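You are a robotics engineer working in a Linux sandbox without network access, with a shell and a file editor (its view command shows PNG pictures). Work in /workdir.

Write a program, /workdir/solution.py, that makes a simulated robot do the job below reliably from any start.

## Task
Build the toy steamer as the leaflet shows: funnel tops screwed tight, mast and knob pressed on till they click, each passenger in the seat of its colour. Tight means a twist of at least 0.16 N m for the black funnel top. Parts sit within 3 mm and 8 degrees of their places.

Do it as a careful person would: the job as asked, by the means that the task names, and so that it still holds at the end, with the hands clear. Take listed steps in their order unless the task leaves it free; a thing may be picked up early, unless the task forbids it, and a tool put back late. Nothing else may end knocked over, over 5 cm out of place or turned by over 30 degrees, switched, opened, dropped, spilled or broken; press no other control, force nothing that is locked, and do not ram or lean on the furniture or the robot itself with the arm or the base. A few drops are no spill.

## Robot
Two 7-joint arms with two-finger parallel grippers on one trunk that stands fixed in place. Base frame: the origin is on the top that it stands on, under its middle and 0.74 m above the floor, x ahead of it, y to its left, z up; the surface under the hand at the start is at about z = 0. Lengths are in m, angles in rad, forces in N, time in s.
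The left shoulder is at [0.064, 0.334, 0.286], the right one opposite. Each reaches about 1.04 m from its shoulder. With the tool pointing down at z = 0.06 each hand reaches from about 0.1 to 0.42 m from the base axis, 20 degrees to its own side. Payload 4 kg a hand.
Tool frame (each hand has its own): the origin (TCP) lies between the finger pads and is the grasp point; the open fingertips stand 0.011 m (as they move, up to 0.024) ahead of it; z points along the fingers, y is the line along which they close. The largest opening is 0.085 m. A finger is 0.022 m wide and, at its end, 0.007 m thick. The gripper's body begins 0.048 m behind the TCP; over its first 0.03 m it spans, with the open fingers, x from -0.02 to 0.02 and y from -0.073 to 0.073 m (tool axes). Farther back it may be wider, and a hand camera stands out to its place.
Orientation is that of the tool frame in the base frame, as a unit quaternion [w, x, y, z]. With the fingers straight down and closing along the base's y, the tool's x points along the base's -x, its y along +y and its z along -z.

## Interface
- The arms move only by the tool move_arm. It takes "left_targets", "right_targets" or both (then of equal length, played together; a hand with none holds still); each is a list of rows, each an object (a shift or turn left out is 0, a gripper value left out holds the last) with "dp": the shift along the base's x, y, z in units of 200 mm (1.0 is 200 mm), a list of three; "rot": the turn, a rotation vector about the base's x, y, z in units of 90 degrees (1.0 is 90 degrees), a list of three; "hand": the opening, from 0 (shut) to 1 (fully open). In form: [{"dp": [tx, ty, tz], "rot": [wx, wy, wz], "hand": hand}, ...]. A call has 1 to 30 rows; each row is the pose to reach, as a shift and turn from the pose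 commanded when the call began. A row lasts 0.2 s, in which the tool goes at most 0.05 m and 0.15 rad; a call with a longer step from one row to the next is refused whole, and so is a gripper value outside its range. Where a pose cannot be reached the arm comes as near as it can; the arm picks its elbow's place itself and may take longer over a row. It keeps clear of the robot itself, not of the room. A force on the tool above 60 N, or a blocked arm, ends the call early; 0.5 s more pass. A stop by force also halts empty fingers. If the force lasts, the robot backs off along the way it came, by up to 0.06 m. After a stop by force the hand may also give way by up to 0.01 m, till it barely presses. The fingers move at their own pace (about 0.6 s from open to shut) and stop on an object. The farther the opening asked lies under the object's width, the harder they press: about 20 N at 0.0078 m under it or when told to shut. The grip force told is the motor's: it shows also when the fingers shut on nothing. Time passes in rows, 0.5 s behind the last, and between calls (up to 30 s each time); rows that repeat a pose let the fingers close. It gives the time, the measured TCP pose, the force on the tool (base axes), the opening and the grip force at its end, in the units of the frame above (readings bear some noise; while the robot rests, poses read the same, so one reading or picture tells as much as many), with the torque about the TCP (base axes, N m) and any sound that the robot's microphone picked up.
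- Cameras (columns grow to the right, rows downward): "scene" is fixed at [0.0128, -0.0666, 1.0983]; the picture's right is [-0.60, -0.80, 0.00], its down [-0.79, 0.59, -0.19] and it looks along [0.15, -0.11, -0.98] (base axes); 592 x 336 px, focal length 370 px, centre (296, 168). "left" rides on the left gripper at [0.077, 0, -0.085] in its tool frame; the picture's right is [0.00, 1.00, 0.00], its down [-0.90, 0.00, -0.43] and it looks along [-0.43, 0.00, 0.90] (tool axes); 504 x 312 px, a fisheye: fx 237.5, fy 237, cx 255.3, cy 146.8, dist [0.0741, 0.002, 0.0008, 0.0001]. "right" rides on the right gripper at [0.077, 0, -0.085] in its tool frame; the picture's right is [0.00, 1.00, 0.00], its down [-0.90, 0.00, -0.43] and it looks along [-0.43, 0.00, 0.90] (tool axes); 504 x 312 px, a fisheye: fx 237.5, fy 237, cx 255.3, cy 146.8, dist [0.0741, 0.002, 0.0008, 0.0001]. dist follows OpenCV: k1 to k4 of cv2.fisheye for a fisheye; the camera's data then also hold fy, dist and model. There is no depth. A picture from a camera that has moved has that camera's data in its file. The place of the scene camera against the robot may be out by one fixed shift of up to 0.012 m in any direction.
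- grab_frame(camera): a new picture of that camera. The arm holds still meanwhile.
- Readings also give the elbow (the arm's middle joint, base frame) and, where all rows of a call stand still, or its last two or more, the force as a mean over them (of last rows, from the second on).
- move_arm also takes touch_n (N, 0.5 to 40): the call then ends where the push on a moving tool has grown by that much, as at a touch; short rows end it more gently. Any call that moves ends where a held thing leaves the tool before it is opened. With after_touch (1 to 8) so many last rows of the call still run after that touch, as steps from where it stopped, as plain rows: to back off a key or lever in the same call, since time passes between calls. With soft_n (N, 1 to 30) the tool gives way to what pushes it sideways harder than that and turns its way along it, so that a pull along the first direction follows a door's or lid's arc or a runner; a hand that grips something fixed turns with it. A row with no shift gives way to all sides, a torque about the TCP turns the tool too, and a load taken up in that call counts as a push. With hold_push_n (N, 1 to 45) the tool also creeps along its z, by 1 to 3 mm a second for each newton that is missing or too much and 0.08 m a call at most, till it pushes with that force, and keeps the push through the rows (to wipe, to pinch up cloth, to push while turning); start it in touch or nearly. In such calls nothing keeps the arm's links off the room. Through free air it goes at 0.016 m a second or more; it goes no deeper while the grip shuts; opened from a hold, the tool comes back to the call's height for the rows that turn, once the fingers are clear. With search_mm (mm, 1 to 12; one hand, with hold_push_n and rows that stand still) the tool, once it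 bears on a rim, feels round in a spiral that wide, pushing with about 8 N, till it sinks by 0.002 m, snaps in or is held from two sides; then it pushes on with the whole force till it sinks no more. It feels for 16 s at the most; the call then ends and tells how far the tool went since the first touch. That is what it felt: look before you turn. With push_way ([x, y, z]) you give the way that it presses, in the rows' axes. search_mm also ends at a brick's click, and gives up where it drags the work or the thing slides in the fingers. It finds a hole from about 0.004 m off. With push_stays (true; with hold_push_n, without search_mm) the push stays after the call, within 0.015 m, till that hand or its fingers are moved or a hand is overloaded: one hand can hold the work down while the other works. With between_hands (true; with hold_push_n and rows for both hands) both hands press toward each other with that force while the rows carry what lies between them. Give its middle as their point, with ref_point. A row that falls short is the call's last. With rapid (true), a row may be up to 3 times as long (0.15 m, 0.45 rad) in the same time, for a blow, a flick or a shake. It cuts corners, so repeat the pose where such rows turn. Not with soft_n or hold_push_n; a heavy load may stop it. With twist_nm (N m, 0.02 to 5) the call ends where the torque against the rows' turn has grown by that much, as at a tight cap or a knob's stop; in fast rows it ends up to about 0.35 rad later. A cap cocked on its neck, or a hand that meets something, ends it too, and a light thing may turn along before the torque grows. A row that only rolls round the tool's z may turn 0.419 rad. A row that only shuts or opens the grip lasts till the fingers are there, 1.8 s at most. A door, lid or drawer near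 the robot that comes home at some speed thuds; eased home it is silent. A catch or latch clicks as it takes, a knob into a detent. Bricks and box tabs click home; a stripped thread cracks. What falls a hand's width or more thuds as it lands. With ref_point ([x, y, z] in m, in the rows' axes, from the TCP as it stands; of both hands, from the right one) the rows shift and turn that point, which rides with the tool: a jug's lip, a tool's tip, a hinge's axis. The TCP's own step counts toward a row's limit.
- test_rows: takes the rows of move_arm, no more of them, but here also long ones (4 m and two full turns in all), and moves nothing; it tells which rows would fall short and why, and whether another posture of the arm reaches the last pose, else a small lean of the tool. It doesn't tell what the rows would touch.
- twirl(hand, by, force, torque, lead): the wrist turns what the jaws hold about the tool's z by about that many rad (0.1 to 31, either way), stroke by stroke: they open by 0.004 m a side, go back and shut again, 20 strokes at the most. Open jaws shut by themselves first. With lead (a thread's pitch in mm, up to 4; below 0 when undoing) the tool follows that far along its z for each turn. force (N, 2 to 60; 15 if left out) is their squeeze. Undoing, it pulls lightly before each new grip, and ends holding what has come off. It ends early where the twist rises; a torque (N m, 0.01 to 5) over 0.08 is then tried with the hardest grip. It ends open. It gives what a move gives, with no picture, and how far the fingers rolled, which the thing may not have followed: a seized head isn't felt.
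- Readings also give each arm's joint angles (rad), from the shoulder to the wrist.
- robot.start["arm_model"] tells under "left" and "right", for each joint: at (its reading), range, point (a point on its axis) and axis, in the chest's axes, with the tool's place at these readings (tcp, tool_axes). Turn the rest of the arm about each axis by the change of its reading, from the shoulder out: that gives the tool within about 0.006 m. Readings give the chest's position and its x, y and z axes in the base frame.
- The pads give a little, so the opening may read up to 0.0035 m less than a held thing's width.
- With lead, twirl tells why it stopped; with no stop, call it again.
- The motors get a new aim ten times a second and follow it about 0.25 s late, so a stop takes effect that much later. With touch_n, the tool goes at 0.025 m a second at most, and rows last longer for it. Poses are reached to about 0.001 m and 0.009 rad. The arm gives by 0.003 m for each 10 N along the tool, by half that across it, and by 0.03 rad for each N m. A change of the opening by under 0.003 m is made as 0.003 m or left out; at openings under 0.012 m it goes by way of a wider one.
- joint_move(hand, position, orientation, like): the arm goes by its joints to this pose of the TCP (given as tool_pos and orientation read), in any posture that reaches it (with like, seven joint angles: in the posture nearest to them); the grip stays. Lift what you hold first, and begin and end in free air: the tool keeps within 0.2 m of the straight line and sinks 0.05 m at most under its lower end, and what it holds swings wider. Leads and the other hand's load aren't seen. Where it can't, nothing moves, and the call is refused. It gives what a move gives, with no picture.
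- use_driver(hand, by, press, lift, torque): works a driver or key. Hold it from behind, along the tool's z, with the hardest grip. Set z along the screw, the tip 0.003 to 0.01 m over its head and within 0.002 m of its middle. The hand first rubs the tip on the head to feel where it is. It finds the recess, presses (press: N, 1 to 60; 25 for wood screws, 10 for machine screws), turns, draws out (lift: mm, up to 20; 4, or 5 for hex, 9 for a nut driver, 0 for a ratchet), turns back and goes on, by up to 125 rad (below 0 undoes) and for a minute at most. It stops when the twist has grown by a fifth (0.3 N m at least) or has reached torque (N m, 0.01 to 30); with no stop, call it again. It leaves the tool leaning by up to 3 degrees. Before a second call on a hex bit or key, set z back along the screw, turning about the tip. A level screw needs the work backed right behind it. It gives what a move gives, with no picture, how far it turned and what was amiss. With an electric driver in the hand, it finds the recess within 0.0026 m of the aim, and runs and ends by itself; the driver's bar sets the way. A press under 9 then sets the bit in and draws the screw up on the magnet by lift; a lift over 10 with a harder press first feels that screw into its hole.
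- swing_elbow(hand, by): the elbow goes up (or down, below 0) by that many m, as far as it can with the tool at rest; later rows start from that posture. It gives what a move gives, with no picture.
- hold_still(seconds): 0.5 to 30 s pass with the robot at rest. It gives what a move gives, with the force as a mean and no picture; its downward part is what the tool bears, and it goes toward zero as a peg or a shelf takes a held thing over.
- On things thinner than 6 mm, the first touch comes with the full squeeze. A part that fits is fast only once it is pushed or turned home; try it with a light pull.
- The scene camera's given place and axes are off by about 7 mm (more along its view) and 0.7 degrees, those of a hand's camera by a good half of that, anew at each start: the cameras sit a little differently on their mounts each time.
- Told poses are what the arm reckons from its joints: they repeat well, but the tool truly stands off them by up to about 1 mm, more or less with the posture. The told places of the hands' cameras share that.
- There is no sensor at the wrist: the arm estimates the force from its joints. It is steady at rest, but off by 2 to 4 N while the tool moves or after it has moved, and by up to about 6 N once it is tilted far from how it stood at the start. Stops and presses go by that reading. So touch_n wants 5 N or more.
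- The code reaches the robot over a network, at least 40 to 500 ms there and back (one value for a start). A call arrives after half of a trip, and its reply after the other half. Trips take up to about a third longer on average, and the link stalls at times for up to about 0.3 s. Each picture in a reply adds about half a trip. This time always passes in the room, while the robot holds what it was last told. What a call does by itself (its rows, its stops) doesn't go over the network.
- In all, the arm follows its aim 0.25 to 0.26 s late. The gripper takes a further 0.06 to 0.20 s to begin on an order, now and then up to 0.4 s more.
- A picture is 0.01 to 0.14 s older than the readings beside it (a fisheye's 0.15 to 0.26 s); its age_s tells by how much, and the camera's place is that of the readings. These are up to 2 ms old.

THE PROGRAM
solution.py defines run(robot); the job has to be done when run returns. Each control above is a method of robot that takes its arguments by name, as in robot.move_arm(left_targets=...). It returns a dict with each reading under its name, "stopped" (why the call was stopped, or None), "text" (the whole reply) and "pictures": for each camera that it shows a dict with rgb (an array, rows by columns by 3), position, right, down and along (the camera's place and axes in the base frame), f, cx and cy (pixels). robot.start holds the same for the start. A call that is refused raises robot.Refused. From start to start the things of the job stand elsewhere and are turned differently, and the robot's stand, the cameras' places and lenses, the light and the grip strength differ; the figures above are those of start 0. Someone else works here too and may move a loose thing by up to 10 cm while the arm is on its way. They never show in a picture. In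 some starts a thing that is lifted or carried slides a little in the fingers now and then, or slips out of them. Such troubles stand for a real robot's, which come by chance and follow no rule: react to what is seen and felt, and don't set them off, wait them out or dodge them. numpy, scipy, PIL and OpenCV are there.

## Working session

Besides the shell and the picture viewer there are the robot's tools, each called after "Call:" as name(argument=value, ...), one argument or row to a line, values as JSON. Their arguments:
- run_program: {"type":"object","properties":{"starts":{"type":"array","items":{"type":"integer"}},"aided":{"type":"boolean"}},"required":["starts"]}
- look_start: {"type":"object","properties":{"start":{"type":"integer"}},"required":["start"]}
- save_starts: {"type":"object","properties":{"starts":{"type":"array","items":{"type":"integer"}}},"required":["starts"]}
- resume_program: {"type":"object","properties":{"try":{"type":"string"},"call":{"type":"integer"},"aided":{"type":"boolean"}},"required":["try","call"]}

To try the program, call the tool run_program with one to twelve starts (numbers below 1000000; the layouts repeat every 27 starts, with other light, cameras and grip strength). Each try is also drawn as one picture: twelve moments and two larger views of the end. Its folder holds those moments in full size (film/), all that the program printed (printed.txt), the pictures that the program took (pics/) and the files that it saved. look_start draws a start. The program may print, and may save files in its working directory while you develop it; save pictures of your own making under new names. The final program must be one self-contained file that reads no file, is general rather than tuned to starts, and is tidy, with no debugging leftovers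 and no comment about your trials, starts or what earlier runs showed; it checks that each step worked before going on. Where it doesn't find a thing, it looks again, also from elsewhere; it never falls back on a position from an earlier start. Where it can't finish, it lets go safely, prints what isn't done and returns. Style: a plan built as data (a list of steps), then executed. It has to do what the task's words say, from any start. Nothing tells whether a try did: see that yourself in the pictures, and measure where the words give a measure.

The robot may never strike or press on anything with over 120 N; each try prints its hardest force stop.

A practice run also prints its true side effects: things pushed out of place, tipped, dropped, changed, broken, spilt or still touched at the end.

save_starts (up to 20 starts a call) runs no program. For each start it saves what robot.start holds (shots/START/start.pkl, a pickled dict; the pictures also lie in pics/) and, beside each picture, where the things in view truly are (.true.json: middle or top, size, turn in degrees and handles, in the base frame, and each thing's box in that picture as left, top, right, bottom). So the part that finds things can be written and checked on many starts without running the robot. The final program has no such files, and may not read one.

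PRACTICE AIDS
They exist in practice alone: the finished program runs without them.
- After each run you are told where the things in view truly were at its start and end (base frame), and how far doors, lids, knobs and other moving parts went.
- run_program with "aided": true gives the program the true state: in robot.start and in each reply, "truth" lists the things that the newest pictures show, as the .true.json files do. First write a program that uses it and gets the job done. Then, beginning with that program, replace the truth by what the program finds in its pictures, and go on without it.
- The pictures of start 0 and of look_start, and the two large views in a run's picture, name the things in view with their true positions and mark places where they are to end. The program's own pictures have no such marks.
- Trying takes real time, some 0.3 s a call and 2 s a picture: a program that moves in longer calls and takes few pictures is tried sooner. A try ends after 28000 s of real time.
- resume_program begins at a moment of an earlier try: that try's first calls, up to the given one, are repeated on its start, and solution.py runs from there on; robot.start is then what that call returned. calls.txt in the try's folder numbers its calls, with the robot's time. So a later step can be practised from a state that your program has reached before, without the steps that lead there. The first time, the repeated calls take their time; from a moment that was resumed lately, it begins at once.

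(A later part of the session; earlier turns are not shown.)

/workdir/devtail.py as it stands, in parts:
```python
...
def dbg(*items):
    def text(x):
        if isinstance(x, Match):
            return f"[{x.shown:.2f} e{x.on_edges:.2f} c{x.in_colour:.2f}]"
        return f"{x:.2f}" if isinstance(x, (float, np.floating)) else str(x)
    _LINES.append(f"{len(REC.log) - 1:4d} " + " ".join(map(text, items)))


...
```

Call:
run_program(
  starts=[7,9,10,12,13,15,16,18,19,21,22,23],
  aided=true,
)

```text
start 7: the program ran to its end; ended at 1397 s after 637 calls; force stops 0; side effects: none; picture: runs/019_start7/film.png
truly, at the start (base frame, m): toy steamer hull middle [0.3, -0.1, 0.069], turned -90.0 degrees; orange lifeboat middle [0.292, 0.257, 0.013], turned -90.0 degrees; orange lifeboat middle [0.292, 0.174, 0.013], turned -90.0 degrees; white saloon block middle [0.455, 0.245, 0.02], turned -90.0 degrees; blue upper deck middle [0.37, 0.245, 0.017], turned -90.0 degrees; tall wheelhouse middle [0.452, -0.373, 0.032], turned -90.0 degrees; low yellow cabin middle [0.292, 0.327, 0.019], turned -90.0 degrees; red funnel middle [0.211, 0.346, 0.022], turned 78.0 degrees; white funnel band middle [0.378, -0.373, 0.011], turned -90.0 degrees; red funnel middle [0.225, 0.245, 0.022], turned -90.0 degrees; white funnel band middle [0.304, -0.373, 0.011], turned -90.0 degrees; green lookout basket middle [0.378, -0.517, 0.013], turned -90.0 degrees; green peg passenger middle [0.304, -0.517, 0.03], turned -90.0 degrees; yellow peg passenger middle [0.23, -0.373, 0.03], turned -90.0 degrees; purple peg passenger middle [0.23, -0.445, 0.03], turned -90.0 degrees; blue peg passenger middle [0.23, -0.517, 0.03], turned -90.0 degrees
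truly, at the end (base frame, m): toy steamer hull middle [0.299, -0.1, 0.069], turned -90.0 degrees; orange lifeboat middle [0.256, -0.082, 0.048], turned -90.0 degrees; orange lifeboat middle [0.344, -0.082, 0.048], turned -90.0 degrees; white saloon block middle [0.3, -0.082, 0.055], turned -90.0 degrees; blue upper deck middle [0.299, -0.082, 0.074], turned -90.0 degrees; tall wheelhouse middle [0.299, -0.168, 0.067], turned -90.0 degrees; low yellow cabin middle [0.3, 0.004, 0.054], turned -90.0 degrees; red funnel middle [0.299, -0.052, 0.095], turned 16.0 degrees; white funnel band middle [0.3, -0.052, 0.118], turned 22.0 degrees; red funnel middle [0.299, -0.111, 0.095], turned -112.0 degrees; white funnel band middle [0.3, -0.112, 0.118], turned 21.0 degrees; green lookout basket middle [0.299, -0.224, 0.12], turned -1.0 degrees; yellow peg passenger middle [0.342, -0.163, 0.065], turned -105.0 degrees; purple peg passenger middle [0.257, 0.002, 0.065], turned 75.0 degrees; blue peg passenger middle [0.342, 0.001, 0.065], turned 15.0 degrees; striped lifebuoy middle [0.3, 0.051, 0.046], turned -39.0 degrees
The steamer is built.
638 calls, 1832 s, cpu 52 s

start 9: the program ran to its end; ended at 572 s after 271 calls; force stops 0; side effects: none; picture: runs/019_start9/film.png
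truly, at the start (base frame, m): toy steamer hull middle [0.31, -0.165, 0.069], turned -87.0 degrees; orange lifeboat middle [0.292, 0.207, 0.013], turned -90.0 degrees; orange lifeboat middle [0.292, 0.124, 0.013], turned -90.0 degrees; white saloon block middle [0.455, 0.195, 0.02], turned -90.0 degrees; blue upper deck middle [0.37, 0.195, 0.017], turned -90.0 degrees; tall wheelhouse middle [0.452, -0.423, 0.032], turned -90.0 degrees; low yellow cabin middle [0.292, 0.277, 0.019], turned -90.0 degrees; red funnel middle [0.225, 0.267, 0.022], turned -90.0 degrees; white funnel band middle [0.378, -0.423, 0.011], turned -90.0 degrees; red funnel middle [0.002, 0.228, 0.017], turned 72.0 degrees; white funnel band middle [0.304, -0.423, 0.011], turned -90.0 degrees; green lookout basket middle [0.378, -0.567, 0.013], turned -90.0 degrees; green peg passenger middle [0.304, -0.567, 0.03], turned -90.0 degrees; yellow peg passenger middle [0.23, -0.423, 0.03], turned -90.0 degrees; purple peg passenger middle [0.23, -0.495, 0.03], turned -90.0 degrees; blue peg passenger middle [0.23, -0.567, 0.03], turned -90.0 degrees
truly, at the end (base frame, m): toy steamer hull middle [0.31, -0.166, 0.069], turned -87.0 degrees; orange lifeboat middle [0.265, -0.149, 0.048], turned -88.0 degrees; orange lifeboat middle [0.353, -0.146, 0.048], turned -87.0 degrees; white saloon block middle [0.309, -0.148, 0.055], turned -87.0 degrees; blue upper deck middle [0.308, -0.148, 0.074], turned -87.0 degrees; tall wheelhouse middle [0.313, -0.234, 0.067], turned -87.0 degrees; low yellow cabin middle [0.305, -0.062, 0.054], turned -88.0 degrees; red funnel middle [0.31, -0.177, 0.095], turned 168.0 degrees; white funnel band middle [0.378, -0.423, 0.011], turned -90.0 degrees; red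 funnel middle [0.002, 0.228, 0.017], turned 72.0 degrees; white funnel band middle [0.304, -0.423, 0.011], turned -90.0 degrees; green lookout basket middle [0.378, -0.567, 0.013], turned -90.0 degrees; green peg passenger middle [0.304, -0.567, 0.03], turned -90.0 degrees; yellow peg passenger middle [0.23, -0.423, 0.03], turned -90.0 degrees; purple peg passenger middle [0.23, -0.495, 0.03], turned -90.0 degrees; blue peg passenger middle [0.23, -0.567, 0.03], turned -90.0 degrees
Trouble: the left arm has no free way there.
Not mounted: funnel, funnel band, funnel band, funnel top, funnel top, lifebuoy, mast, basket, knob, blue pass
272 calls, 675 s, cpu 50 s

start 10: the program ran to its end; ended at 507 s after 273 calls; force stops 0; side effects: none; picture: runs/019_start10/film.png
truly, at the start (base frame, m): toy steamer hull middle [0.3, -0.15, 0.069], turned -90.0 degrees; orange lifeboat middle [0.292, 0.207, 0.013], turned -90.0 degrees; orange lifeboat middle [0.292, 0.124, 0.013], turned -90.0 degrees; white saloon block middle [0.455, 0.195, 0.02], turned -90.0 degrees; blue upper deck middle [0.37, 0.195, 0.017], turned -90.0 degrees; tall wheelhouse middle [0.452, -0.423, 0.032], turned -90.0 degrees; low yellow cabin middle [0.292, 0.277, 0.019], turned -90.0 degrees; red funnel middle [0.026, 0.191, 0.017], turned -72.0 degrees; white funnel band middle [0.378, -0.423, 0.011], turned -90.0 degrees; red funnel middle [0.225, 0.195, 0.022], turned -90.0 degrees; white funnel band middle [0.304, -0.423, 0.011], turned -90.0 degrees; green lookout basket middle [0.378, -0.567, 0.013], turned -90.0 degrees; green peg passenger middle [0.304, -0.567, 0.03], turned -90.0 degrees; yellow peg passenger middle [0.23, -0.423, 0.03], turned -90.0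 degrees; purple peg passenger middle [0.23, -0.495, 0.03], turned -90.0 degrees; blue peg passenger middle [0.23, -0.567, 0.03], turned -90.0 degrees
truly, at the end (base frame, m): toy steamer hull middle [0.3, -0.15, 0.069], turned -90.0 degrees; orange lifeboat middle [0.256, -0.132, 0.048], turned -90.0 degrees; orange lifeboat middle [0.344, -0.132, 0.048], turned -90.0 degrees; white saloon block middle [0.3, -0.133, 0.055], turned -90.0 degrees; blue upper deck middle [0.3, -0.133, 0.074], turned -90.0 degrees; tall wheelhouse middle [0.299, -0.219, 0.067], turned -90.0 degrees; low yellow cabin middle [0.3, -0.047, 0.054], turned -90.0 degrees; red funnel middle [0.026, 0.191, 0.017], turned -72.0 degrees; white funnel band middle [0.378, -0.423, 0.011], turned -90.0 degrees; red funnel middle [0.3, -0.161, 0.095], turned -105.0 degrees; white funnel band middle [0.304, -0.423, 0.011], turned -90.0 degrees; green lookout basket middle [0.378, -0.567, 0.013], turned -90.0 degrees; green peg passenger middle [0.304, -0.567, 0.03], turned -90.0 degrees; yellow peg passenger middle [0.23, -0.423, 0.03], turned -90.0 degrees; purple peg passenger middle [0.23, -0.495, 0.03], turned -90.0 degrees; blue peg passenger middle [0.23, -0.567, 0.03], turned -90.0 degrees
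Trouble: the left arm has no free way there.
Not mounted: funnel, funnel band, funnel band, funnel top, funnel top, lifebuoy, mast, basket, knob, blue pass
274 calls, 620 s, cpu 52 s

start 12: the program ran to its end; ended at 1290 s after 652 calls; force stops 0; side effects: none; picture: runs/019_start12/film.png
truly, at the start (base frame, m): toy steamer hull middle [0.3, -0.15, 0.069], turned -90.0 degrees; orange lifeboat middle [0.292, 0.207, 0.013], turned -90.0 degrees; orange lifeboat middle [0.292, 0.124, 0.013], turned -90.0 degrees; white saloon block middle [0.455, 0.195, 0.02], turned -90.0 degrees; blue upper deck middle [0.37, 0.195, 0.017], turned -90.0 degrees; tall wheelhouse middle [0.452, -0.423, 0.032], turned -90.0 degrees; low yellow cabin middle [0.292, 0.277, 0.019], turned -90.0 degrees; red funnel middle [0.21, 0.26, 0.022], turned -116.0 degrees; white funnel band middle [0.378, -0.423, 0.011], turned -90.0 degrees; red funnel middle [0.225, 0.195, 0.022], turned -90.0 degrees; white funnel band middle [0.304, -0.423, 0.011], turned -90.0 degrees; green lookout basket middle [0.378, -0.567, 0.013], turned -90.0 degrees; green peg passenger middle [0.304, -0.567, 0.03], turned -90.0 degrees; yellow peg passenger middle [0.23, -0.423, 0.03], turned -90.0 degrees; purple peg passenger middle [0.23, -0.495, 0.03], turned -90.0 degrees; blue peg passenger middle [0.23, -0.567, 0.03], turned -90.0 degrees
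truly, at the end (base frame, m): toy steamer hull middle [0.299, -0.15, 0.069], turned -90.0 degrees; orange lifeboat middle [0.255, -0.132, 0.048], turned -90.0 degrees; orange lifeboat middle [0.344, -0.132, 0.048], turned -90.0 degrees; white saloon block middle [0.299, -0.133, 0.055], turned -90.0 degrees; blue upper deck middle [0.299, -0.133, 0.074], turned -90.0 degrees; tall wheelhouse middle [0.299, -0.219, 0.067], turned -90.0 degrees; low yellow cabin middle [0.299, -0.046, 0.054], turned -90.0 degrees; red funnel middle [0.299, -0.102, 0.095], turned -146.0 degrees; white funnel band middle [0.298, -0.102, 0.118], turned 21.0 degrees; red funnel middle [0.299, -0.162, 0.095], turned -105.0 degrees; white funnel band middle [0.299, -0.162, 0.118], turned 6.0 degrees; green lookout basket middle [0.3, -0.275, 0.12], turned -15.0 degrees; green peg passenger middle [0.257, -0.214, 0.065], turned -90.0 degrees; yellow peg passenger middle [0.341, -0.213, 0.065], turned -105.0 degrees; purple peg passenger middle [0.256, -0.05, 0.065], turned 76.0 degrees; blue peg passenger middle [0.34, -0.049, 0.065], turned 15.0 degrees
The steamer is built.
653 calls, 1669 s, cpu 55 s

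start 13: the program ran to its end; ended at 1281 s after 653 calls; force stops 0; side effects: none; picture: runs/019_start13/film.png
truly, at the start (base frame, m): toy steamer hull middle [0.313, -0.161, 0.069], turned -92.0 degrees; orange lifeboat middle [0.292, 0.207, 0.013], turned -90.0 degrees; orange lifeboat middle [0.292, 0.124, 0.013], turned -90.0 degrees; white saloon block middle [0.455, 0.195, 0.02], turned -90.0 degrees; blue upper deck middle [0.37, 0.195, 0.017], turned -90.0 degrees; tall wheelhouse middle [0.452, -0.423, 0.032], turned -90.0 degrees; low yellow cabin middle [0.292, 0.277, 0.019], turned -90.0 degrees; red funnel middle [0.205, 0.278, 0.022], turned -87.0 degrees; white funnel band middle [0.378, -0.423, 0.011], turned -90.0 degrees; red funnel middle [0.225, 0.195, 0.022], turned -90.0 degrees; white funnel band middle [0.304, -0.423, 0.011], turned -90.0 degrees; green lookout basket middle [0.378, -0.567, 0.013], turned -90.0 degrees; green peg passenger middle [0.304, -0.567, 0.03], turned -90.0 degrees; yellow peg passenger middle [0.23, -0.423, 0.03], turned -90.0 degrees; purple peg passenger middle [0.23, -0.495, 0.03], turned -90.0 degrees; blue peg passenger middle [0.23, -0.567, 0.03], turned -90.0 degrees
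truly, at the end (base frame, m): toy steamer hull middle [0.312, -0.162, 0.069], turned -92.0 degrees; orange lifeboat middle [0.269, -0.142, 0.048], turned -92.0 degrees; orange lifeboat middle [0.356, -0.146, 0.048], turned -92.0 degrees; white saloon block middle [0.313, -0.144, 0.055], turned -92.0 degrees; blue upper deck middle [0.313, -0.144, 0.074], turned -92.0 degrees; tall wheelhouse middle [0.309, -0.23, 0.067], turned -92.0 degrees; low yellow cabin middle [0.316, -0.058, 0.054], turned -92.0 degrees; red funnel middle [0.314, -0.114, 0.095], turned -158.0 degrees; white funnel band middle [0.314, -0.113, 0.118], turned 19.0 degrees; red funnel middle [0.312, -0.173, 0.095], turned -107.0 degrees; green lookout basket middle [0.308, -0.287, 0.12], turned -18.0 degrees; green peg passenger middle [0.268, -0.224, 0.065], turned 179.0 degrees; yellow peg passenger middle [0.352, -0.226, 0.065], turned -107.0 degrees; purple peg passenger middle [0.273, -0.059, 0.065], turned 73.0 degrees; blue peg passenger middle [0.358, -0.062, 0.065], turned 13.0 degrees; striped lifebuoy middle [0.318, -0.011, 0.046], turned -40.0 degrees
The steamer is built.
654 calls, 1715 s, cpu 53 s

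start 15: the program ran to its end; ended at 1282 s after 665 calls; force stops 0; side effects: none; picture: runs/019_start15/film.png
truly, at the start (base frame, m): toy steamer hull middle [0.31, -0.163, 0.069], turned -90.0 degrees; orange lifeboat middle [0.292, 0.207, 0.013], turned -90.0 degrees; orange lifeboat middle [0.292, 0.124, 0.013], turned -90.0 degrees; white saloon block middle [0.455, 0.195, 0.02], turned -90.0 degrees; blue upper deck middle [0.37, 0.195, 0.017], turned -90.0 degrees; tall wheelhouse middle [0.452, -0.423, 0.032], turned -90.0 degrees; low yellow cabin middle [0.292, 0.277, 0.019], turned -90.0 degrees; red funnel middle [0.2, 0.289, 0.022], turned -113.0 degrees; white funnel band middle [0.378, -0.423, 0.011], turned -90.0 degrees; red funnel middle [0.225, 0.195, 0.022], turned -90.0 degrees; white funnel band middle [0.304, -0.423, 0.011], turned -90.0 degrees; green lookout basket middle [0.378, -0.567, 0.013], turned -90.0 degrees; green peg passenger middle [0.304, -0.567, 0.03], turned -90.0 degrees; yellow peg passenger middle [0.23, -0.423, 0.03], turned -90.0 degrees; purple peg passenger middle [0.23, -0.495, 0.03], turned -90.0 degrees; blue peg passenger middle [0.23, -0.567, 0.03], turned -90.0 degrees
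truly, at the end (base frame, m): toy steamer hull middle [0.31, -0.164, 0.069], turned -90.0 degrees; orange lifeboat middle [0.266, -0.145, 0.048], turned -90.0 degrees; orange lifeboat middle [0.354, -0.147, 0.048], turned -90.0 degrees; white saloon block middle [0.31, -0.146, 0.055], turned -90.0 degrees; blue upper deck middle [0.31, -0.146, 0.074], turned -90.0 degrees; tall wheelhouse middle [0.309, -0.232, 0.067], turned -91.0 degrees; low yellow cabin middle [0.311, -0.06, 0.054], turned -90.0 degrees; red funnel middle [0.31, -0.116, 0.095], turned 171.0 degrees; white funnel band middle [0.31, -0.116, 0.118], turned 21.0 degrees; red funnel middle [0.309, -0.175, 0.095], turned -106.0 degrees; white funnel band middle [0.31, -0.176, 0.118], turned 5.0 degrees; green lookout basket middle [0.309, -0.289, 0.12], turned -18.0 degrees; green peg passenger middle [0.267, -0.226, 0.065], turned 180.0 degrees; yellow peg passenger middle [0.352, -0.227, 0.065], turned -116.0 degrees; purple peg passenger middle [0.268, -0.063, 0.065], turned 63.0 degrees; blue peg passenger middle [0.352, -0.063, 0.065], turned 15.0 degrees
Trouble: the funnel band or a thing beside it has been moved.
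The steamer is built.
666 calls, 1765 s, cpu 59 s

start 16: the program ran to its end; ended at 1284 s after 652 calls; force stops 0; side effects: none; picture: runs/019_start16/film.png
truly, at the start (base frame, m): toy steamer hull middle [0.3, -0.15, 0.069], turned -90.0 degrees; orange lifeboat middle [0.292, 0.207, 0.013], turned -90.0 degrees; orange lifeboat middle [0.292, 0.124, 0.013], turned -90.0 degrees; white saloon block middle [0.455, 0.195, 0.02], turned -90.0 degrees; blue upper deck middle [0.37, 0.195, 0.017], turned -90.0 degrees; tall wheelhouse middle [0.452, -0.423, 0.032], turned -90.0 degrees; low yellow cabin middle [0.292, 0.277, 0.019], turned -90.0 degrees; red funnel middle [0.225, 0.267, 0.022], turned -90.0 degrees; white funnel band middle [0.378, -0.423, 0.011], turned -90.0 degrees; red funnel middle [0.225, 0.195, 0.022], turned -90.0 degrees; white funnel band middle [0.304, -0.423, 0.011], turned -90.0 degrees; green lookout basket middle [0.378, -0.567, 0.013], turned -90.0 degrees; green peg passenger middle [0.304, -0.567, 0.03], turned -90.0 degrees; yellow peg passenger middle [0.23, -0.423, 0.03], turned -90.0 degrees; purple peg passenger middle [0.23, -0.495, 0.03], turned -90.0 degrees; blue peg passenger middle [0.23, -0.567, 0.03], turned -90.0 degrees
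truly, at the end (base frame, m): toy steamer hull middle [0.299, -0.15, 0.069], turned -90.0 degrees; orange lifeboat middle [0.256, -0.133, 0.048], turned -90.0 degrees; orange lifeboat middle [0.344, -0.132, 0.048], turned -90.0 degrees; white saloon block middle [0.299, -0.133, 0.055], turned -89.0 degrees; blue upper deck middle [0.299, -0.133, 0.074], turned -89.0 degrees; tall wheelhouse middle [0.3, -0.219, 0.067], turned -90.0 degrees; low yellow cabin middle [0.298, -0.047, 0.054], turned -90.0 degrees; red funnel middle [0.299, -0.102, 0.095], turned -128.0 degrees; white funnel band middle [0.299, -0.103, 0.118], turned 22.0 degrees; red funnel middle [0.3, -0.162, 0.095], turned -104.0 degrees; white funnel band middle [0.299, -0.162, 0.118], turned 7.0 degrees; green lookout basket middle [0.301, -0.275, 0.12], turned -16.0 degrees; green peg passenger middle [0.258, -0.214, 0.065], turned -89.0 degrees; yellow peg passenger middle [0.342, -0.213, 0.065], turned -104.0 degrees; purple peg passenger middle [0.256, -0.05, 0.065], turned 76.0 degrees; blue peg passenger middle [0.341, -0.049, 0.065], turned 15.0 degrees
The steamer is built.
653 calls, 1712 s, cpu 54 s

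start 18: the program ran to its end; ended at 1219 s after 515 calls; force stops 0; side effects: none; picture: runs/019_start18/film.png
truly, at the start (base frame, m): toy steamer hull middle [0.3, -0.2, 0.069], turned -90.0 degrees; orange lifeboat middle [0.292, 0.157, 0.013], turned -90.0 degrees; orange lifeboat middle [0.292, 0.074, 0.013], turned -90.0 degrees; white saloon block middle [0.455, 0.145, 0.02], turned -90.0 degrees; blue upper deck middle [0.37, 0.145, 0.017], turned -90.0 degrees; tall wheelhouse middle [0.452, -0.473, 0.032], turned -90.0 degrees; low yellow cabin middle [0.292, 0.227, 0.019], turned -90.0 degrees; red funnel middle [0.225, 0.217, 0.022], turned -90.0 degrees; white funnel band middle [0.378, -0.473, 0.011], turned -90.0 degrees; red funnel middle [0.083, 0.151, 0.017], turned -74.0 degrees; white funnel band middle [0.304, -0.473, 0.011], turned -90.0 degrees; green lookout basket middle [0.378, -0.617, 0.013], turned -90.0 degrees; green peg passenger middle [0.304, -0.617, 0.03], turned -90.0 degrees; yellow peg passenger middle [0.23, -0.473, 0.03], turned -90.0 degrees; purple peg passenger middle [0.23, -0.545, 0.03], turned -90.0 degrees; blue peg passenger middle [0.23, -0.617, 0.03], turned -90.0 degrees
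truly, at the end (base frame, m): toy steamer hull middle [0.3, -0.2, 0.069], turned -90.0 degrees; orange lifeboat middle [0.256, -0.181, 0.048], turned -90.0 degrees; orange lifeboat middle [0.344, -0.182, 0.048], turned -90.0 degrees; white saloon block middle [0.3, -0.182, 0.055], turned -90.0 degrees; blue upper deck middle [0.3, -0.182, 0.074], turned -90.0 degrees; tall wheelhouse middle [0.3, -0.268, 0.067], turned -90.0 degrees; low yellow cabin middle [0.3, -0.096, 0.054], turned -90.0 degrees; red funnel middle [0.3, -0.152, 0.095], turned -129.0 degrees; white funnel band middle [0.3, -0.151, 0.118], turned 7.0 degrees; red funnel middle [0.3, -0.212, 0.095], turned -135.0 degrees; green lookout basket middle [0.378, -0.617, 0.013], turned -90.0 degrees; green peg passenger middle [0.304, -0.617, 0.03], turned -90.0 degrees; yellow peg passenger middle [0.23, -0.473, 0.03], turned -90.0 degrees; purple peg passenger middle [0.23, -0.545, 0.03], turned -90.0 degrees; blue peg passenger middle [0.23, -0.617, 0.03], turned -90.0 degrees; striped lifebuoy middle [0.3, -0.048, 0.046], turned -38.0 degrees
Trouble: the mast did not stay on.
Trouble: there is no way to take the mast to its place.
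Not mounted: mast, basket, knob, blue passenger, purple passenger, yellow passenger, green passenger
516 calls, 1768 s, cpu 136 s

start 19: the program ran to its end; ended at 476 s after 274 calls; force stops 0; side effects: ts funnel0 is still touched; picture: runs/019_start19/film.png
truly, at the start (base frame, m): toy steamer hull middle [0.309, -0.177, 0.069], turned -90.0 degrees; orange lifeboat middle [0.292, 0.207, 0.013], turned -90.0 degrees; orange lifeboat middle [0.292, 0.124, 0.013], turned -90.0 degrees; white saloon block middle [0.455, 0.195, 0.02], turned -90.0 degrees; blue upper deck middle [0.37, 0.195, 0.017], turned -90.0 degrees; tall wheelhouse middle [0.452, -0.423, 0.032], turned -90.0 degrees; low yellow cabin middle [0.292, 0.277, 0.019], turned -90.0 degrees; red funnel middle [0.15, 0.308, 0.017], turned -70.0 degrees; white funnel band middle [0.378, -0.423, 0.011], turned -90.0 degrees; red funnel middle [0.225, 0.195, 0.022], turned -90.0 degrees; white funnel band middle [0.304, -0.423, 0.011], turned -90.0 degrees; green lookout basket middle [0.378, -0.567, 0.013], turned -90.0 degrees; green peg passenger middle [0.304, -0.567, 0.03], turned -90.0 degrees; yellow peg passenger middle [0.23, -0.423, 0.03], turned -90.0 degrees; purple peg passenger middle [0.23, -0.495, 0.03], turned -90.0 degrees; blue peg passenger middle [0.23, -0.567, 0.03], turned -90.0 degrees
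truly, at the end (base frame, m): toy steamer hull middle [0.306, -0.176, 0.069], turned -90.0 degrees; orange lifeboat middle [0.263, -0.159, 0.048], turned -90.0 degrees; orange lifeboat middle [0.351, -0.158, 0.048], turned -90.0 degrees; white saloon block middle [0.307, -0.158, 0.055], turned -89.0 degrees; blue upper deck middle [0.306, -0.158, 0.074], turned -90.0 degrees; tall wheelhouse middle [0.307, -0.244, 0.067], turned -90.0 degrees; low yellow cabin middle [0.306, -0.072, 0.054], turned -90.0 degrees; red funnel middle [0.149, 0.308, 0.198], turned -71.0 degrees; white funnel band middle [0.378, -0.423, 0.011], turned -90.0 degrees; red funnel middle [0.307, -0.188, 0.095], turned -105.0 degrees; white funnel band middle [0.304, -0.423, 0.011], turned -90.0 degrees; green lookout basket middle [0.378, -0.567, 0.013], turned -90.0 degrees; green peg passenger middle [0.304, -0.567, 0.03], turned -90.0 degrees; yellow peg passenger middle [0.23, -0.423, 0.03], turned -90.0 degrees; purple peg passenger middle [0.23, -0.495, 0.03], turned -90.0 degrees; blue peg passenger middle [0.23, -0.567, 0.03], turned -90.0 degrees
Trouble: the left arm has no free way there.
Not mounted: funnel, funnel band, funnel band, funnel top, funnel top, lifebuoy, mast, basket, knob, blue pass
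275 calls, 599 s, cpu 38 s

start 21: the program ran to its end; ended at 553 s after 281 calls; force stops 0; side effects: none; picture: runs/019_start21/film.png
truly, at the start (base frame, m): toy steamer hull middle [0.313, -0.177, 0.069], turned -92.0 degrees; orange lifeboat middle [0.292, 0.207, 0.013], turned -90.0 degrees; orange lifeboat middle [0.292, 0.124, 0.013], turned -90.0 degrees; white saloon block middle [0.455, 0.195, 0.02], turned -90.0 degrees; blue upper deck middle [0.37, 0.195, 0.017], turned -90.0 degrees; tall wheelhouse middle [0.452, -0.423, 0.032], turned -90.0 degrees; low yellow cabin middle [0.292, 0.277, 0.019], turned -90.0 degrees; red funnel middle [0.032, 0.196, 0.017], turned -121.0 degrees; white funnel band middle [0.378, -0.423, 0.011], turned -90.0 degrees; red funnel middle [0.225, 0.195, 0.022], turned -90.0 degrees; white funnel band middle [0.304, -0.423, 0.011], turned -90.0 degrees; green lookout basket middle [0.378, -0.567, 0.013], turned -90.0 degrees; green peg passenger middle [0.304, -0.567, 0.03], turned -90.0 degrees; yellow peg passenger middle [0.23, -0.423, 0.03], turned -90.0 degrees; purple peg passenger middle [0.23, -0.495, 0.03], turned -90.0 degrees; blue peg passenger middle [0.23, -0.567, 0.03], turned -90.0 degrees
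truly, at the end (base frame, m): toy steamer hull middle [0.313, -0.177, 0.069], turned -92.0 degrees; orange lifeboat middle [0.269, -0.159, 0.048], turned -92.0 degrees; orange lifeboat middle [0.358, -0.161, 0.048], turned -92.0 degrees; white saloon block middle [0.313, -0.16, 0.055], turned -92.0 degrees; blue upper deck middle [0.313, -0.16, 0.074], turned -91.0 degrees; tall wheelhouse middle [0.311, -0.246, 0.067], turned -92.0 degrees; low yellow cabin middle [0.316, -0.074, 0.054], turned -91.0 degrees; red funnel middle [0.032, 0.196, 0.017], turned -121.0 degrees; white funnel band middle [0.378, -0.423, 0.011], turned -90.0 degrees; red funnel middle [0.313, -0.189, 0.095], turned -139.0 degrees; white funnel band middle [0.304, -0.423, 0.011], turned -90.0 degrees; green lookout basket middle [0.378, -0.567, 0.013], turned -90.0 degrees; green peg passenger middle [0.304, -0.567, 0.03], turned -90.0 degrees; yellow peg passenger middle [0.23, -0.423, 0.03], turned -90.0 degrees; purple peg passenger middle [0.23, -0.495, 0.03], turned -90.0 degrees; blue peg passenger middle [0.23, -0.567, 0.03], turned -90.0 degrees
Trouble: the funnel or a thing beside it has been moved.
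Trouble: the left arm has no free way there.
Not mounted: funnel, funnel band, funnel band, funnel top, funnel top, lifebuoy, mast, basket, knob, blue pass
282 calls, 649 s, cpu 44 s

start 22: the program ran to its end; ended at 1348 s after 672 calls; force stops 0; side effects: none; picture: runs/019_start22/film.png
truly, at the start (base frame, m): toy steamer hull middle [0.3, -0.15, 0.069], turned -90.0 degrees; orange lifeboat middle [0.292, 0.207, 0.013], turned -90.0 degrees; orange lifeboat middle [0.292, 0.124, 0.013], turned -90.0 degrees; white saloon block middle [0.455, 0.195, 0.02], turned -90.0 degrees; blue upper deck middle [0.37, 0.195, 0.017], turned -90.0 degrees; tall wheelhouse middle [0.452, -0.423, 0.032], turned -90.0 degrees; low yellow cabin middle [0.292, 0.277, 0.019], turned -90.0 degrees; red funnel middle [0.213, 0.294, 0.022], turned -148.0 degrees; white funnel band middle [0.378, -0.423, 0.011], turned -90.0 degrees; red funnel middle [0.225, 0.195, 0.022], turned -90.0 degrees; white funnel band middle [0.304, -0.423, 0.011], turned -90.0 degrees; green lookout basket middle [0.378, -0.567, 0.013], turned -90.0 degrees; green peg passenger middle [0.304, -0.567, 0.03], turned -90.0 degrees; yellow peg passenger middle [0.23, -0.423, 0.03], turned -90.0 degrees; purple peg passenger middle [0.23, -0.495, 0.03], turned -90.0 degrees; blue peg passenger middle [0.23, -0.567, 0.03], turned -90.0 degrees
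truly, at the end (base frame, m): toy steamer hull middle [0.299, -0.15, 0.069], turned -90.0 degrees; orange lifeboat middle [0.256, -0.132, 0.048], turned -91.0 degrees; orange lifeboat middle [0.344, -0.131, 0.048], turned -90.0 degrees; white saloon block middle [0.3, -0.132, 0.055], turned -90.0 degrees; blue upper deck middle [0.3, -0.132, 0.074], turned -90.0 degrees; tall wheelhouse middle [0.299, -0.218, 0.067], turned -90.0 degrees; low yellow cabin middle [0.299, -0.046, 0.054], turned -90.0 degrees; red funnel middle [0.3, -0.102, 0.095], turned 168.0 degrees; white funnel band middle [0.299, -0.102, 0.118], turned 22.0 degrees; red funnel middle [0.299, -0.162, 0.095], turned -105.0 degrees; green lookout basket middle [0.3, -0.275, 0.12], turned -16.0 degrees; green peg passenger middle [0.257, -0.213, 0.065], turned -90.0 degrees; yellow peg passenger middle [0.342, -0.213, 0.065], turned -105.0 degrees; purple peg passenger middle [0.256, -0.049, 0.065], turned 76.0 degrees; blue peg passenger middle [0.341, -0.049, 0.065], turned 16.0 degrees; striped lifebuoy middle [0.299, 0.001, 0.046], turned -37.0 degrees
The steamer is built.
673 calls, 1771 s, cpu 54 s

start 23: the program ran to its end; ended at 1193 s after 648 calls; force stops 0; side effects: none; picture: runs/019_start23/film.png
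truly, at the start (base frame, m): toy steamer hull middle [0.3, -0.1, 0.069], turned -90.0 degrees; orange lifeboat middle [0.292, 0.257, 0.013], turned -90.0 degrees; orange lifeboat middle [0.292, 0.174, 0.013], turned -90.0 degrees; white saloon block middle [0.455, 0.245, 0.02], turned -90.0 degrees; blue upper deck middle [0.37, 0.245, 0.017], turned -90.0 degrees; tall wheelhouse middle [0.452, -0.373, 0.032], turned -90.0 degrees; low yellow cabin middle [0.292, 0.327, 0.019], turned -90.0 degrees; red funnel middle [0.225, 0.317, 0.022], turned -90.0 degrees; white funnel band middle [0.378, -0.373, 0.011], turned -90.0 degrees; red funnel middle [0.225, 0.245, 0.022], turned -90.0 degrees; white funnel band middle [0.304, -0.373, 0.011], turned -90.0 degrees; green lookout basket middle [0.378, -0.517, 0.013], turned -90.0 degrees; green peg passenger middle [0.304, -0.517, 0.03], turned -90.0 degrees; yellow peg passenger middle [0.23, -0.373, 0.03], turned -90.0 degrees; purple peg passenger middle [0.23, -0.445, 0.03], turned -90.0 degrees; blue peg passenger middle [0.23, -0.517, 0.03], turned -90.0 degrees
truly, at the end (base frame, m): toy steamer hull middle [0.299, -0.1, 0.069], turned -90.0 degrees; orange lifeboat middle [0.256, -0.082, 0.048], turned -90.0 degrees; orange lifeboat middle [0.343, -0.083, 0.048], turned -90.0 degrees; white saloon block middle [0.3, -0.083, 0.055], turned -90.0 degrees; blue upper deck middle [0.3, -0.083, 0.074], turned -90.0 degrees; tall wheelhouse middle [0.299, -0.169, 0.067], turned -91.0 degrees; low yellow cabin middle [0.3, 0.003, 0.054], turned -90.0 degrees; red funnel middle [0.3, -0.052, 0.095], turned -112.0 degrees; red funnel middle [0.299, -0.112, 0.095], turned -158.0 degrees; green lookout basket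 middle [0.299, -0.225, 0.12], turned -1.0 degrees; green peg passenger middle [0.257, -0.163, 0.065], turned -76.0 degrees; yellow peg passenger middle [0.342, -0.163, 0.065], turned -105.0 degrees; purple peg passenger middle [0.258, 0.001, 0.065], turned 62.0 degrees; blue peg passenger middle [0.342, 0.001, 0.065], turned 14.0 degrees; striped lifebuoy middle [0.301, 0.051, 0.046], turned -37.0 degrees; black funnel top middle [0.3, -0.052, 0.135], turned -8.0 degrees
Trouble: the funnel or a thing beside it has been moved.
The steamer is built.
649 calls, 1659 s, cpu 52 s
```

```bash
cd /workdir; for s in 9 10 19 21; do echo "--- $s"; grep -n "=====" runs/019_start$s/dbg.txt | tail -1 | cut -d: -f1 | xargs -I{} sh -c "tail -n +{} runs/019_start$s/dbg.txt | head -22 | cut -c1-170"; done
```

```text
--- 9
 269 ===== funnel (-48, 0)
 269 grip left [ -3.36 221.65  38.51] yaw -135.00 lean 30.00 open 53.30 cost 2.19
 269 grip left [ 316.38 -117.1   116.51] yaw 2.46 lean 30.00 open 53.30 cost 2.19
 269 TROUBLE the left arm has no free way there
 270 grip left [ -3.36 221.65  38.51] yaw -135.00 lean 30.00 open 53.30 cost 2.19
 270 grip left [ 316.38 -117.1   116.51] yaw 2.46 lean 30.00 open 53.30 cost 2.19
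 270 TROUBLE the left arm has no free way there
 270 grip left [ -3.36 221.65  38.51] yaw -135.00 lean 30.00 open 53.30 cost 2.19
 270 grip left [ 316.38 -117.1   116.51] yaw 2.46 lean 30.00 open 53.30 cost 2.19
 270 TROUBLE the left arm has no free way there
 270 grip left [ -3.36 221.65  38.51] yaw -135.00 lean 30.00 open 53.30 cost 2.19
 270 grip left [ 316.38 -117.1   116.51] yaw 2.46 lean 30.00 open 53.30 cost 2.19
 270 TROUBLE the left arm has no free way there
 270 grip left [ -3.36 221.65  38.51] yaw -135.00 lean 30.00 open 53.30 cost 2.19
 270 grip left [ 316.38 -117.1   116.51] yaw 2.46 lean 30.00 open 53.30 cost 2.19
 270 TROUBLE the left arm has no free way there
 270 grip left [ -3.36 221.65  38.51] yaw -135.00 lean 30.00 open 53.30 cost 2.19
 270 grip left [ 316.38 -117.1   116.51] yaw 2.46 lean 30.00 open 53.30 cost 2.19
 270 TROUBLE the left arm has no free way there
 270 grip left [ -3.36 221.65  38.51] yaw -135.00 lean 30.00 open 53.30 cost 2.19
 270 grip left [ 316.38 -117.1   116.51] yaw 2.46 lean 30.00 open 53.30 cost 2.19
 270 TROUBLE the left arm has no free way there
--- 10
 271 ===== funnel (-48, 0)
 271 grip left [ 31.09 184.24  38.51] yaw -60.00 lean 30.00 open 53.30 cost 2.11
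 271 grip left [ 309.22 -100.62  116.51] yaw -0.08 lean 30.00 open 53.30 cost 2.11
 271 TROUBLE the left arm has no free way there
 272 grip left [ 31.09 184.24  38.51] yaw -60.00 lean 30.00 open 53.30 cost 2.11
 272 grip left [ 309.22 -100.62  116.51] yaw -0.08 lean 30.00 open 53.30 cost 2.11
 272 TROUBLE the left arm has no free way there
 272 grip left [ 31.09 184.24  38.51] yaw -60.00 lean 30.00 open 53.30 cost 2.11
 272 grip left [ 309.22 -100.62  116.51] yaw -0.08 lean 30.00 open 53.30 cost 2.11
 272 TROUBLE the left arm has no free way there
 272 grip left [ 31.09 184.24  38.51] yaw -60.00 lean 30.00 open 53.30 cost 2.11
 272 grip left [ 309.22 -100.62  116.51] yaw -0.08 lean 30.00 open 53.30 cost 2.11
 272 TROUBLE the left arm has no free way there
 272 grip left [ 31.09 184.24  38.51] yaw -60.00 lean 30.00 open 53.30 cost 2.11
 272 grip left [ 309.22 -100.62  116.51] yaw -0.08 lean 30.00 open 53.30 cost 2.11
 272 TROUBLE the left arm has no free way there
 272 grip left [ 31.09 184.24  38.51] yaw -60.00 lean 30.00 open 53.30 cost 2.11
 272 grip left [ 309.22 -100.62  116.51] yaw -0.08 lean 30.00 open 53.30 cost 2.11
 272 TROUBLE the left arm has no free way there
 272 grip left [ 31.09 184.24  38.51] yaw -60.00 lean 30.00 open 53.30 cost 2.11
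 272 grip left [ 309.22 -100.62  116.51] yaw -0.08 lean 30.00 open 53.30 cost 2.11
 272 TROUBLE the left arm has no free way there
--- 19
 258 ===== funnel (-48, 0)
 258 grip left [159.73 302.84  38.51] yaw -15.00 lean 30.00 open 53.30 cost 2.67
 258 grip left [ 314.65 -129.68  116.51] yaw 0.12 lean 30.00 open 53.30 cost 2.67
 259 cross left 0.20 [0.16 0.3  0.2 ]
 264 look funnel [-1.07  1.3   0.  ] [1.00 e0.95 c0.94]
 268 look funnel [-0.11 -0.25  0.  ] [1.00 e0.93 c0.97]
 271 shut 29.50 [ 0.3  -0.21 -0.06]
 272 gripped [-0.39 -0.3  -0.01] [0.62 e0.83 c0.88]
 273 TROUBLE the left arm has no free way there
 274 TROUBLE the left arm has no free way there
 274 TROUBLE the left arm has no free way there
 274 TROUBLE the left arm has no free way there
 274 TROUBLE the left arm has no free way there
 274 TROUBLE the left arm has no free way there
 274 TROUBLE the left arm has no free way there
 274 TROUBLE the left arm has no free way there
 274 TROUBLE the left arm has no free way there
 274 TROUBLE the left arm has no free way there
 274 TROUBLE the left arm has no free way there
 274 TROUBLE the left arm has no free way there
 274 TROUBLE the left arm has no free way there
 274 TROUBLE the left arm has no free way there
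--- 21
 279 ===== funnel (-48, 0)
 279 grip left [ 28.83 189.92  38.56] yaw -120.00 lean 20.00 open 53.30 cost 1.95
 279 grip left [ 312.32 -135.53  116.56] yaw -106.58 lean 20.00 open 53.30 cost 1.95
 279 TROUBLE the left arm has no free way there
 280 grip left [ 28.83 189.92  38.56] yaw -120.00 lean 20.00 open 53.30 cost 1.95
 280 grip left [ 312.32 -135.53  116.56] yaw -106.58 lean 20.00 open 53.30 cost 1.95
 280 TROUBLE the left arm has no free way there
 280 grip left [ 28.83 189.92  38.56] yaw -120.00 lean 20.00 open 53.30 cost 1.95
 280 grip left [ 312.32 -135.53  116.56] yaw -106.58 lean 20.00 open 53.30 cost 1.95
 280 TROUBLE the left arm has no free way there
 280 grip left [ 28.83 189.92  38.56] yaw -120.00 lean 20.00 open 53.30 cost 1.95
 280 grip left [ 312.32 -135.53  116.56] yaw -106.58 lean 20.00 open 53.30 cost 1.95
 280 TROUBLE the left arm has no free way there
 280 grip left [ 28.83 189.92  38.56] yaw -120.00 lean 20.00 open 53.30 cost 1.95
 280 grip left [ 312.32 -135.53  116.56] yaw -106.58 lean 20.00 open 53.30 cost 1.95
 280 TROUBLE the left arm has no free way there
 280 grip left [ 28.83 189.92  38.56] yaw -120.00 lean 20.00 open 53.30 cost 1.95
 280 grip left [ 312.32 -135.53  116.56] yaw -106.58 lean 20.00 open 53.30 cost 1.95
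 280 TROUBLE the left arm has no free way there
 280 grip left [ 28.83 189.92  38.56] yaw -120.00 lean 20.00 open 53.30 cost 1.95
 280 grip left [ 312.32 -135.53  116.56] yaw -106.58 lean 20.00 open 53.30 cost 1.95
 280 TROUBLE the left arm has no free way there
```

```bash
cd /workdir && s=18; grep -n "=====" runs/019_start$s/dbg.txt | tail -1 | cut -d: -f1 | xargs -I{} sh -c "tail -n +{} runs/019_start$s/dbg.txt | head -70 | cut -c1-170"; cat dv3.py
```

```text
 438 ===== mast (125, 0)
 438 grip right [ 452.6  -618.09   80.88] yaw -45.00 lean 5.00 open 40.00 cost 0.20
 438 grip right [ 301.52 -323.65  115.88] yaw 0.09 lean 5.00 open 40.00 cost 0.20
 438 cross left 0.10 [0.29 0.6  0.3 ]
 439 cross right 0.23 [ 0.45 -0.62  0.23]
 443 look mast [0.77 0.1  0.  ] [1.00 e0.73 c1.00]
 447 look mast [-0.23  0.34  0.  ] [1.00 e0.75 c0.98]
 450 shut 15.70 [ 0.32 -0.46  0.12]
 451 gripped [-5.51  0.01  0.  ] [0.48 e0.53 c0.44]
 452 cross right 0.11 [ 0.31 -0.32  0.18]
 455 hull [-0.24 -0.18  0.  ] 0.30 [0.70 e0.94 c0.90]
 455 in hand [-1.11  0.2  -6.18] [0.58 e0.64 c0.19]
 455 line up [ 1.56 -0.16  6.47] [-0.  -0.   0.3] [ 0.15  0.03 -0.13]
 459 hull [-0.04 -0.43  0.  ] -0.10 [0.61 e0.81 c0.89]
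 459 in hand [0.02 0.08 0.03] [0.58 e0.65 c0.18]
 459 line up [-0.68 -0.41 -0.53] [ 0.  -0.  -0.1] [-0.11 -0.01 -0.2 ]
 461   >> move_arm None stopped in row 4 (right hand): the force on the tool changed by as much as was asked; the commanded pose now l
 461 lowered 5.73 [ 0.57  0.1  -0.  ]
 464 hull [-0.21 -0.15  0.  ] -0.02 [0.60 e0.79 c0.89]
 464 in hand [ 0.03 -0.07 -0.23] [0.58 e0.66 c0.18]
 464 line up [0.04 0.12 0.42] [ 0.   -0.   -0.02] [0.17 0.   0.1 ]
 466   >> move_arm None stopped in row 3 (right hand): the force on the tool changed by as much as was asked; the commanded pose now l
 466 lowered 5.31 [ 0.43 -0.31 -0.  ]
 469 felt 3.42
 470 pushed False
 477 hull [0.3  0.37 0.  ] 0.04 [0.78 e0.92 c0.87]
 477 standing [-0.    0.04 -2.04] [0.90 e0.04 c0.52]
 479 cross right 0.22 [ 0.29 -0.35  0.27]
 482 hull [ 0.27 -0.25  0.  ] -0.07 [0.52 e0.90 c0.87]
 482 standing [-0.    0.02 -4.03] [0.90 e0.07 c1.00]
 482 cross right 0.27 [ 0.29 -0.3   0.27]
 485 hull [-0.2  0.7  0. ] 0.04 [0.72 e0.93 c0.77]
 485 standing [-0.02 -0.03 -6.54] [0.90 e0.17 c1.00]
 485 hunt [ 0.3  -0.32  0.  ] ['mast']
 485 cross right 0.26 [ 0.29 -0.32  0.26]
 488 cross right 0.22 [ 0.29 -0.34  0.22]
 491 seen mast [ 400.56 -386.09    8.  ] 90.00 [1.00 e0.97 c1.00] True
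 491 TROUBLE the mast did not stay on
 491 grip right [ 405.69 -382.98   32.02] yaw 31.22 lean -0.00 open 40.00 cost 0.38
 491 grip right [140.93 -97.15  31.2 ] yaw 129.84 lean -0.00 open 40.00 cost 0.38
 491 cross right 0.12 [ 0.41 -0.38  0.12]
 495 look mast [-0.79 -0.61  0.  ] [1.00 e0.79 c0.99]
 499 look mast [-0.51 -0.44  0.  ] [1.00 e0.87 c0.89]
 502 shut 15.70 [-0.09 -0.23 -0.31]
 503 gripped [-0.28  0.35 -0.01] [0.57 e0.79 c0.73]
 505 cross right 0.20 [ 0.14 -0.1   0.2 ]
 509 in hand [-0.1   0.03 -0.22] [0.54 e0.85 c0.98]
 511   >> move_arm None stopped in row 9 (right hand): the force on the tool changed by as much as was asked; the commanded pose now l
 513 TROUBLE there is no way to take the mast to its place
 514 TROUBLE there is no way to take the mast to its place
 514 TROUBLE there is no way to take the mast to its place
 514 TROUBLE there is no way to take the mast to its place
 514 TROUBLE there is no way to take the mast to its place
 514 TROUBLE there is no way to take the mast to its place
 514 TROUBLE there is no way to take the mast to its place
 514 TROUBLE there is no way to take the mast to its place
 514 TROUBLE there is no way to take the mast to its place
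 514 cross right 0.22 [ 0.29 -0.6   0.3 ]
import pickle,sys,time,glob,re
import numpy as np
exec(''.join(open(f).read() for f in sorted(glob.glob('/workdir/src/*.py'))))
from cam import mosaic,save
np.set_printoptions(precision=2,suppress=True,linewidth=190)
DBG=[]
def dbg(*a): DBG.append(a)
def ms(m): return f"[{m.shown:.2f} e{m.on_edges:.2f} c{m.in_colour:.2f}]"
class Run:
    def __init__(s,run):
        s.dir=f'/workdir/runs/{run}';s.log=pickle.load(open(s.dir+'/log.pkl','rb'));s.dbg=open(s.dir+'/dbg.txt').read().split('\n')
        fs=sorted(glob.glob(s.dir+'/pics/*.png'),key=lambda f:int(f.split('/')[-1].split('_')[0]));fs=[f for f in fs if not f.split('/')[-1].startswith('000_')]
        s.frames=[i for i,l in enumerate(s.log) if l[0]=='grab_frame'];s.files=dict(zip(s.frames,fs));s.corr={}
        for l in s.dbg:
            m=re.match(r' *\d+ calibrated (\w+) \[(.*?)\] \[(.*?)\]',l)
            if m: s.corr[m[1]]=shift(*np.array(m[2].split(),float)*MM)@turn(*np.array(m[3].split(),float)*MM)
    def rgb(s,i): return cv2.imread(s.files[i])[:,:,::-1].copy()
    def view(s,i,held=None):
        n,a,r=s.log[i];h=a['camera'];p=dict(r['pictures'][h]);p['rgb']=s.rgb(i);last=s.log[i-1][2]
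        v=View(p,last[h+'_grip_width'],s.corr.get(h,np.eye(4)),held);v.side=h;v.truth=r.get('truth');v.rep=last;return v
    def show(s,ids,nc=3,sc=1): mosaic([s.rgb(i) for i in ids],nc,'/workdir/v/a.png',sc,labels=ids)
def overlay(sight,pose,size=None,N=300):
    v=sight.view;P,px,n,c,_=sight.contour(pose)
    allp=v.project(moved(pose,sight.shape.corners));ctr=(allp.min(0)+allp.max(0))/2
    half=(allp.max(0)-allp.min(0)).max()/2+8 if size is None else size/2
    s=N/(2*half);M=np.array([[s,0,N/2-s*ctr[0]],[0,s,N/2-s*ctr[1]]])
    im=cv2.warpAffine(v.rgb,M,(N,N),flags=cv2.INTER_CUBIC).clip(0,255).astype(np.uint8)
    for p in px: cv2.circle(im,tuple(np.round((M@[*p,1])*8).astype(int).tolist()),8,(255,0,255),-1,cv2.LINE_AA,3)
    return im
NAMES={'orange lifeboat':BOAT,'white saloon block':SALOON,'blue upper deck':DECK,'tall wheelhouse':WHEELHOUSE,'low yellow cabin':CABIN,'red funnel':FUNNEL,'white funnel band':BAND,'green lookout basket':BASKET,**{c+' peg passenger':p for c,p in PASSENGERS.items()}}
def held_truth(v):
    for x in v.truth:
        if x['name'] in NAMES and norm(np.array(x['centre'])-v.tool[:3,3])<0.04 and x['tilt']<2:
            sh=NAMES[x['name']];return Thing(sh,shift(*(np.array(x['centre'])-sh.middle))@turn(z=x['yaw']*DEG))
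NAMES.update({'striped lifebuoy':BUOY,'black funnel top':TOP,'wooden mast':MAST,'yellow knob':KNOB})
def truth_scene(truth,hull=None):
    S=Scene([(0.064,0.334),(0.064,-0.334)],[])
    for x in truth:
        if 'hull' in x['name']: S.hull=Thing(HULL,shift(*x['centre'][:2])@turn(z=x['yaw']*DEG))
        elif x['name'] in NAMES and x['tilt']<3:
            sh=NAMES[x['name']];S.loose.append(Thing(sh,shift(*(np.array(x['centre'])-sh.middle))@turn(z=x['yaw']*DEG)));S.parts.append(sh)
    return S
```

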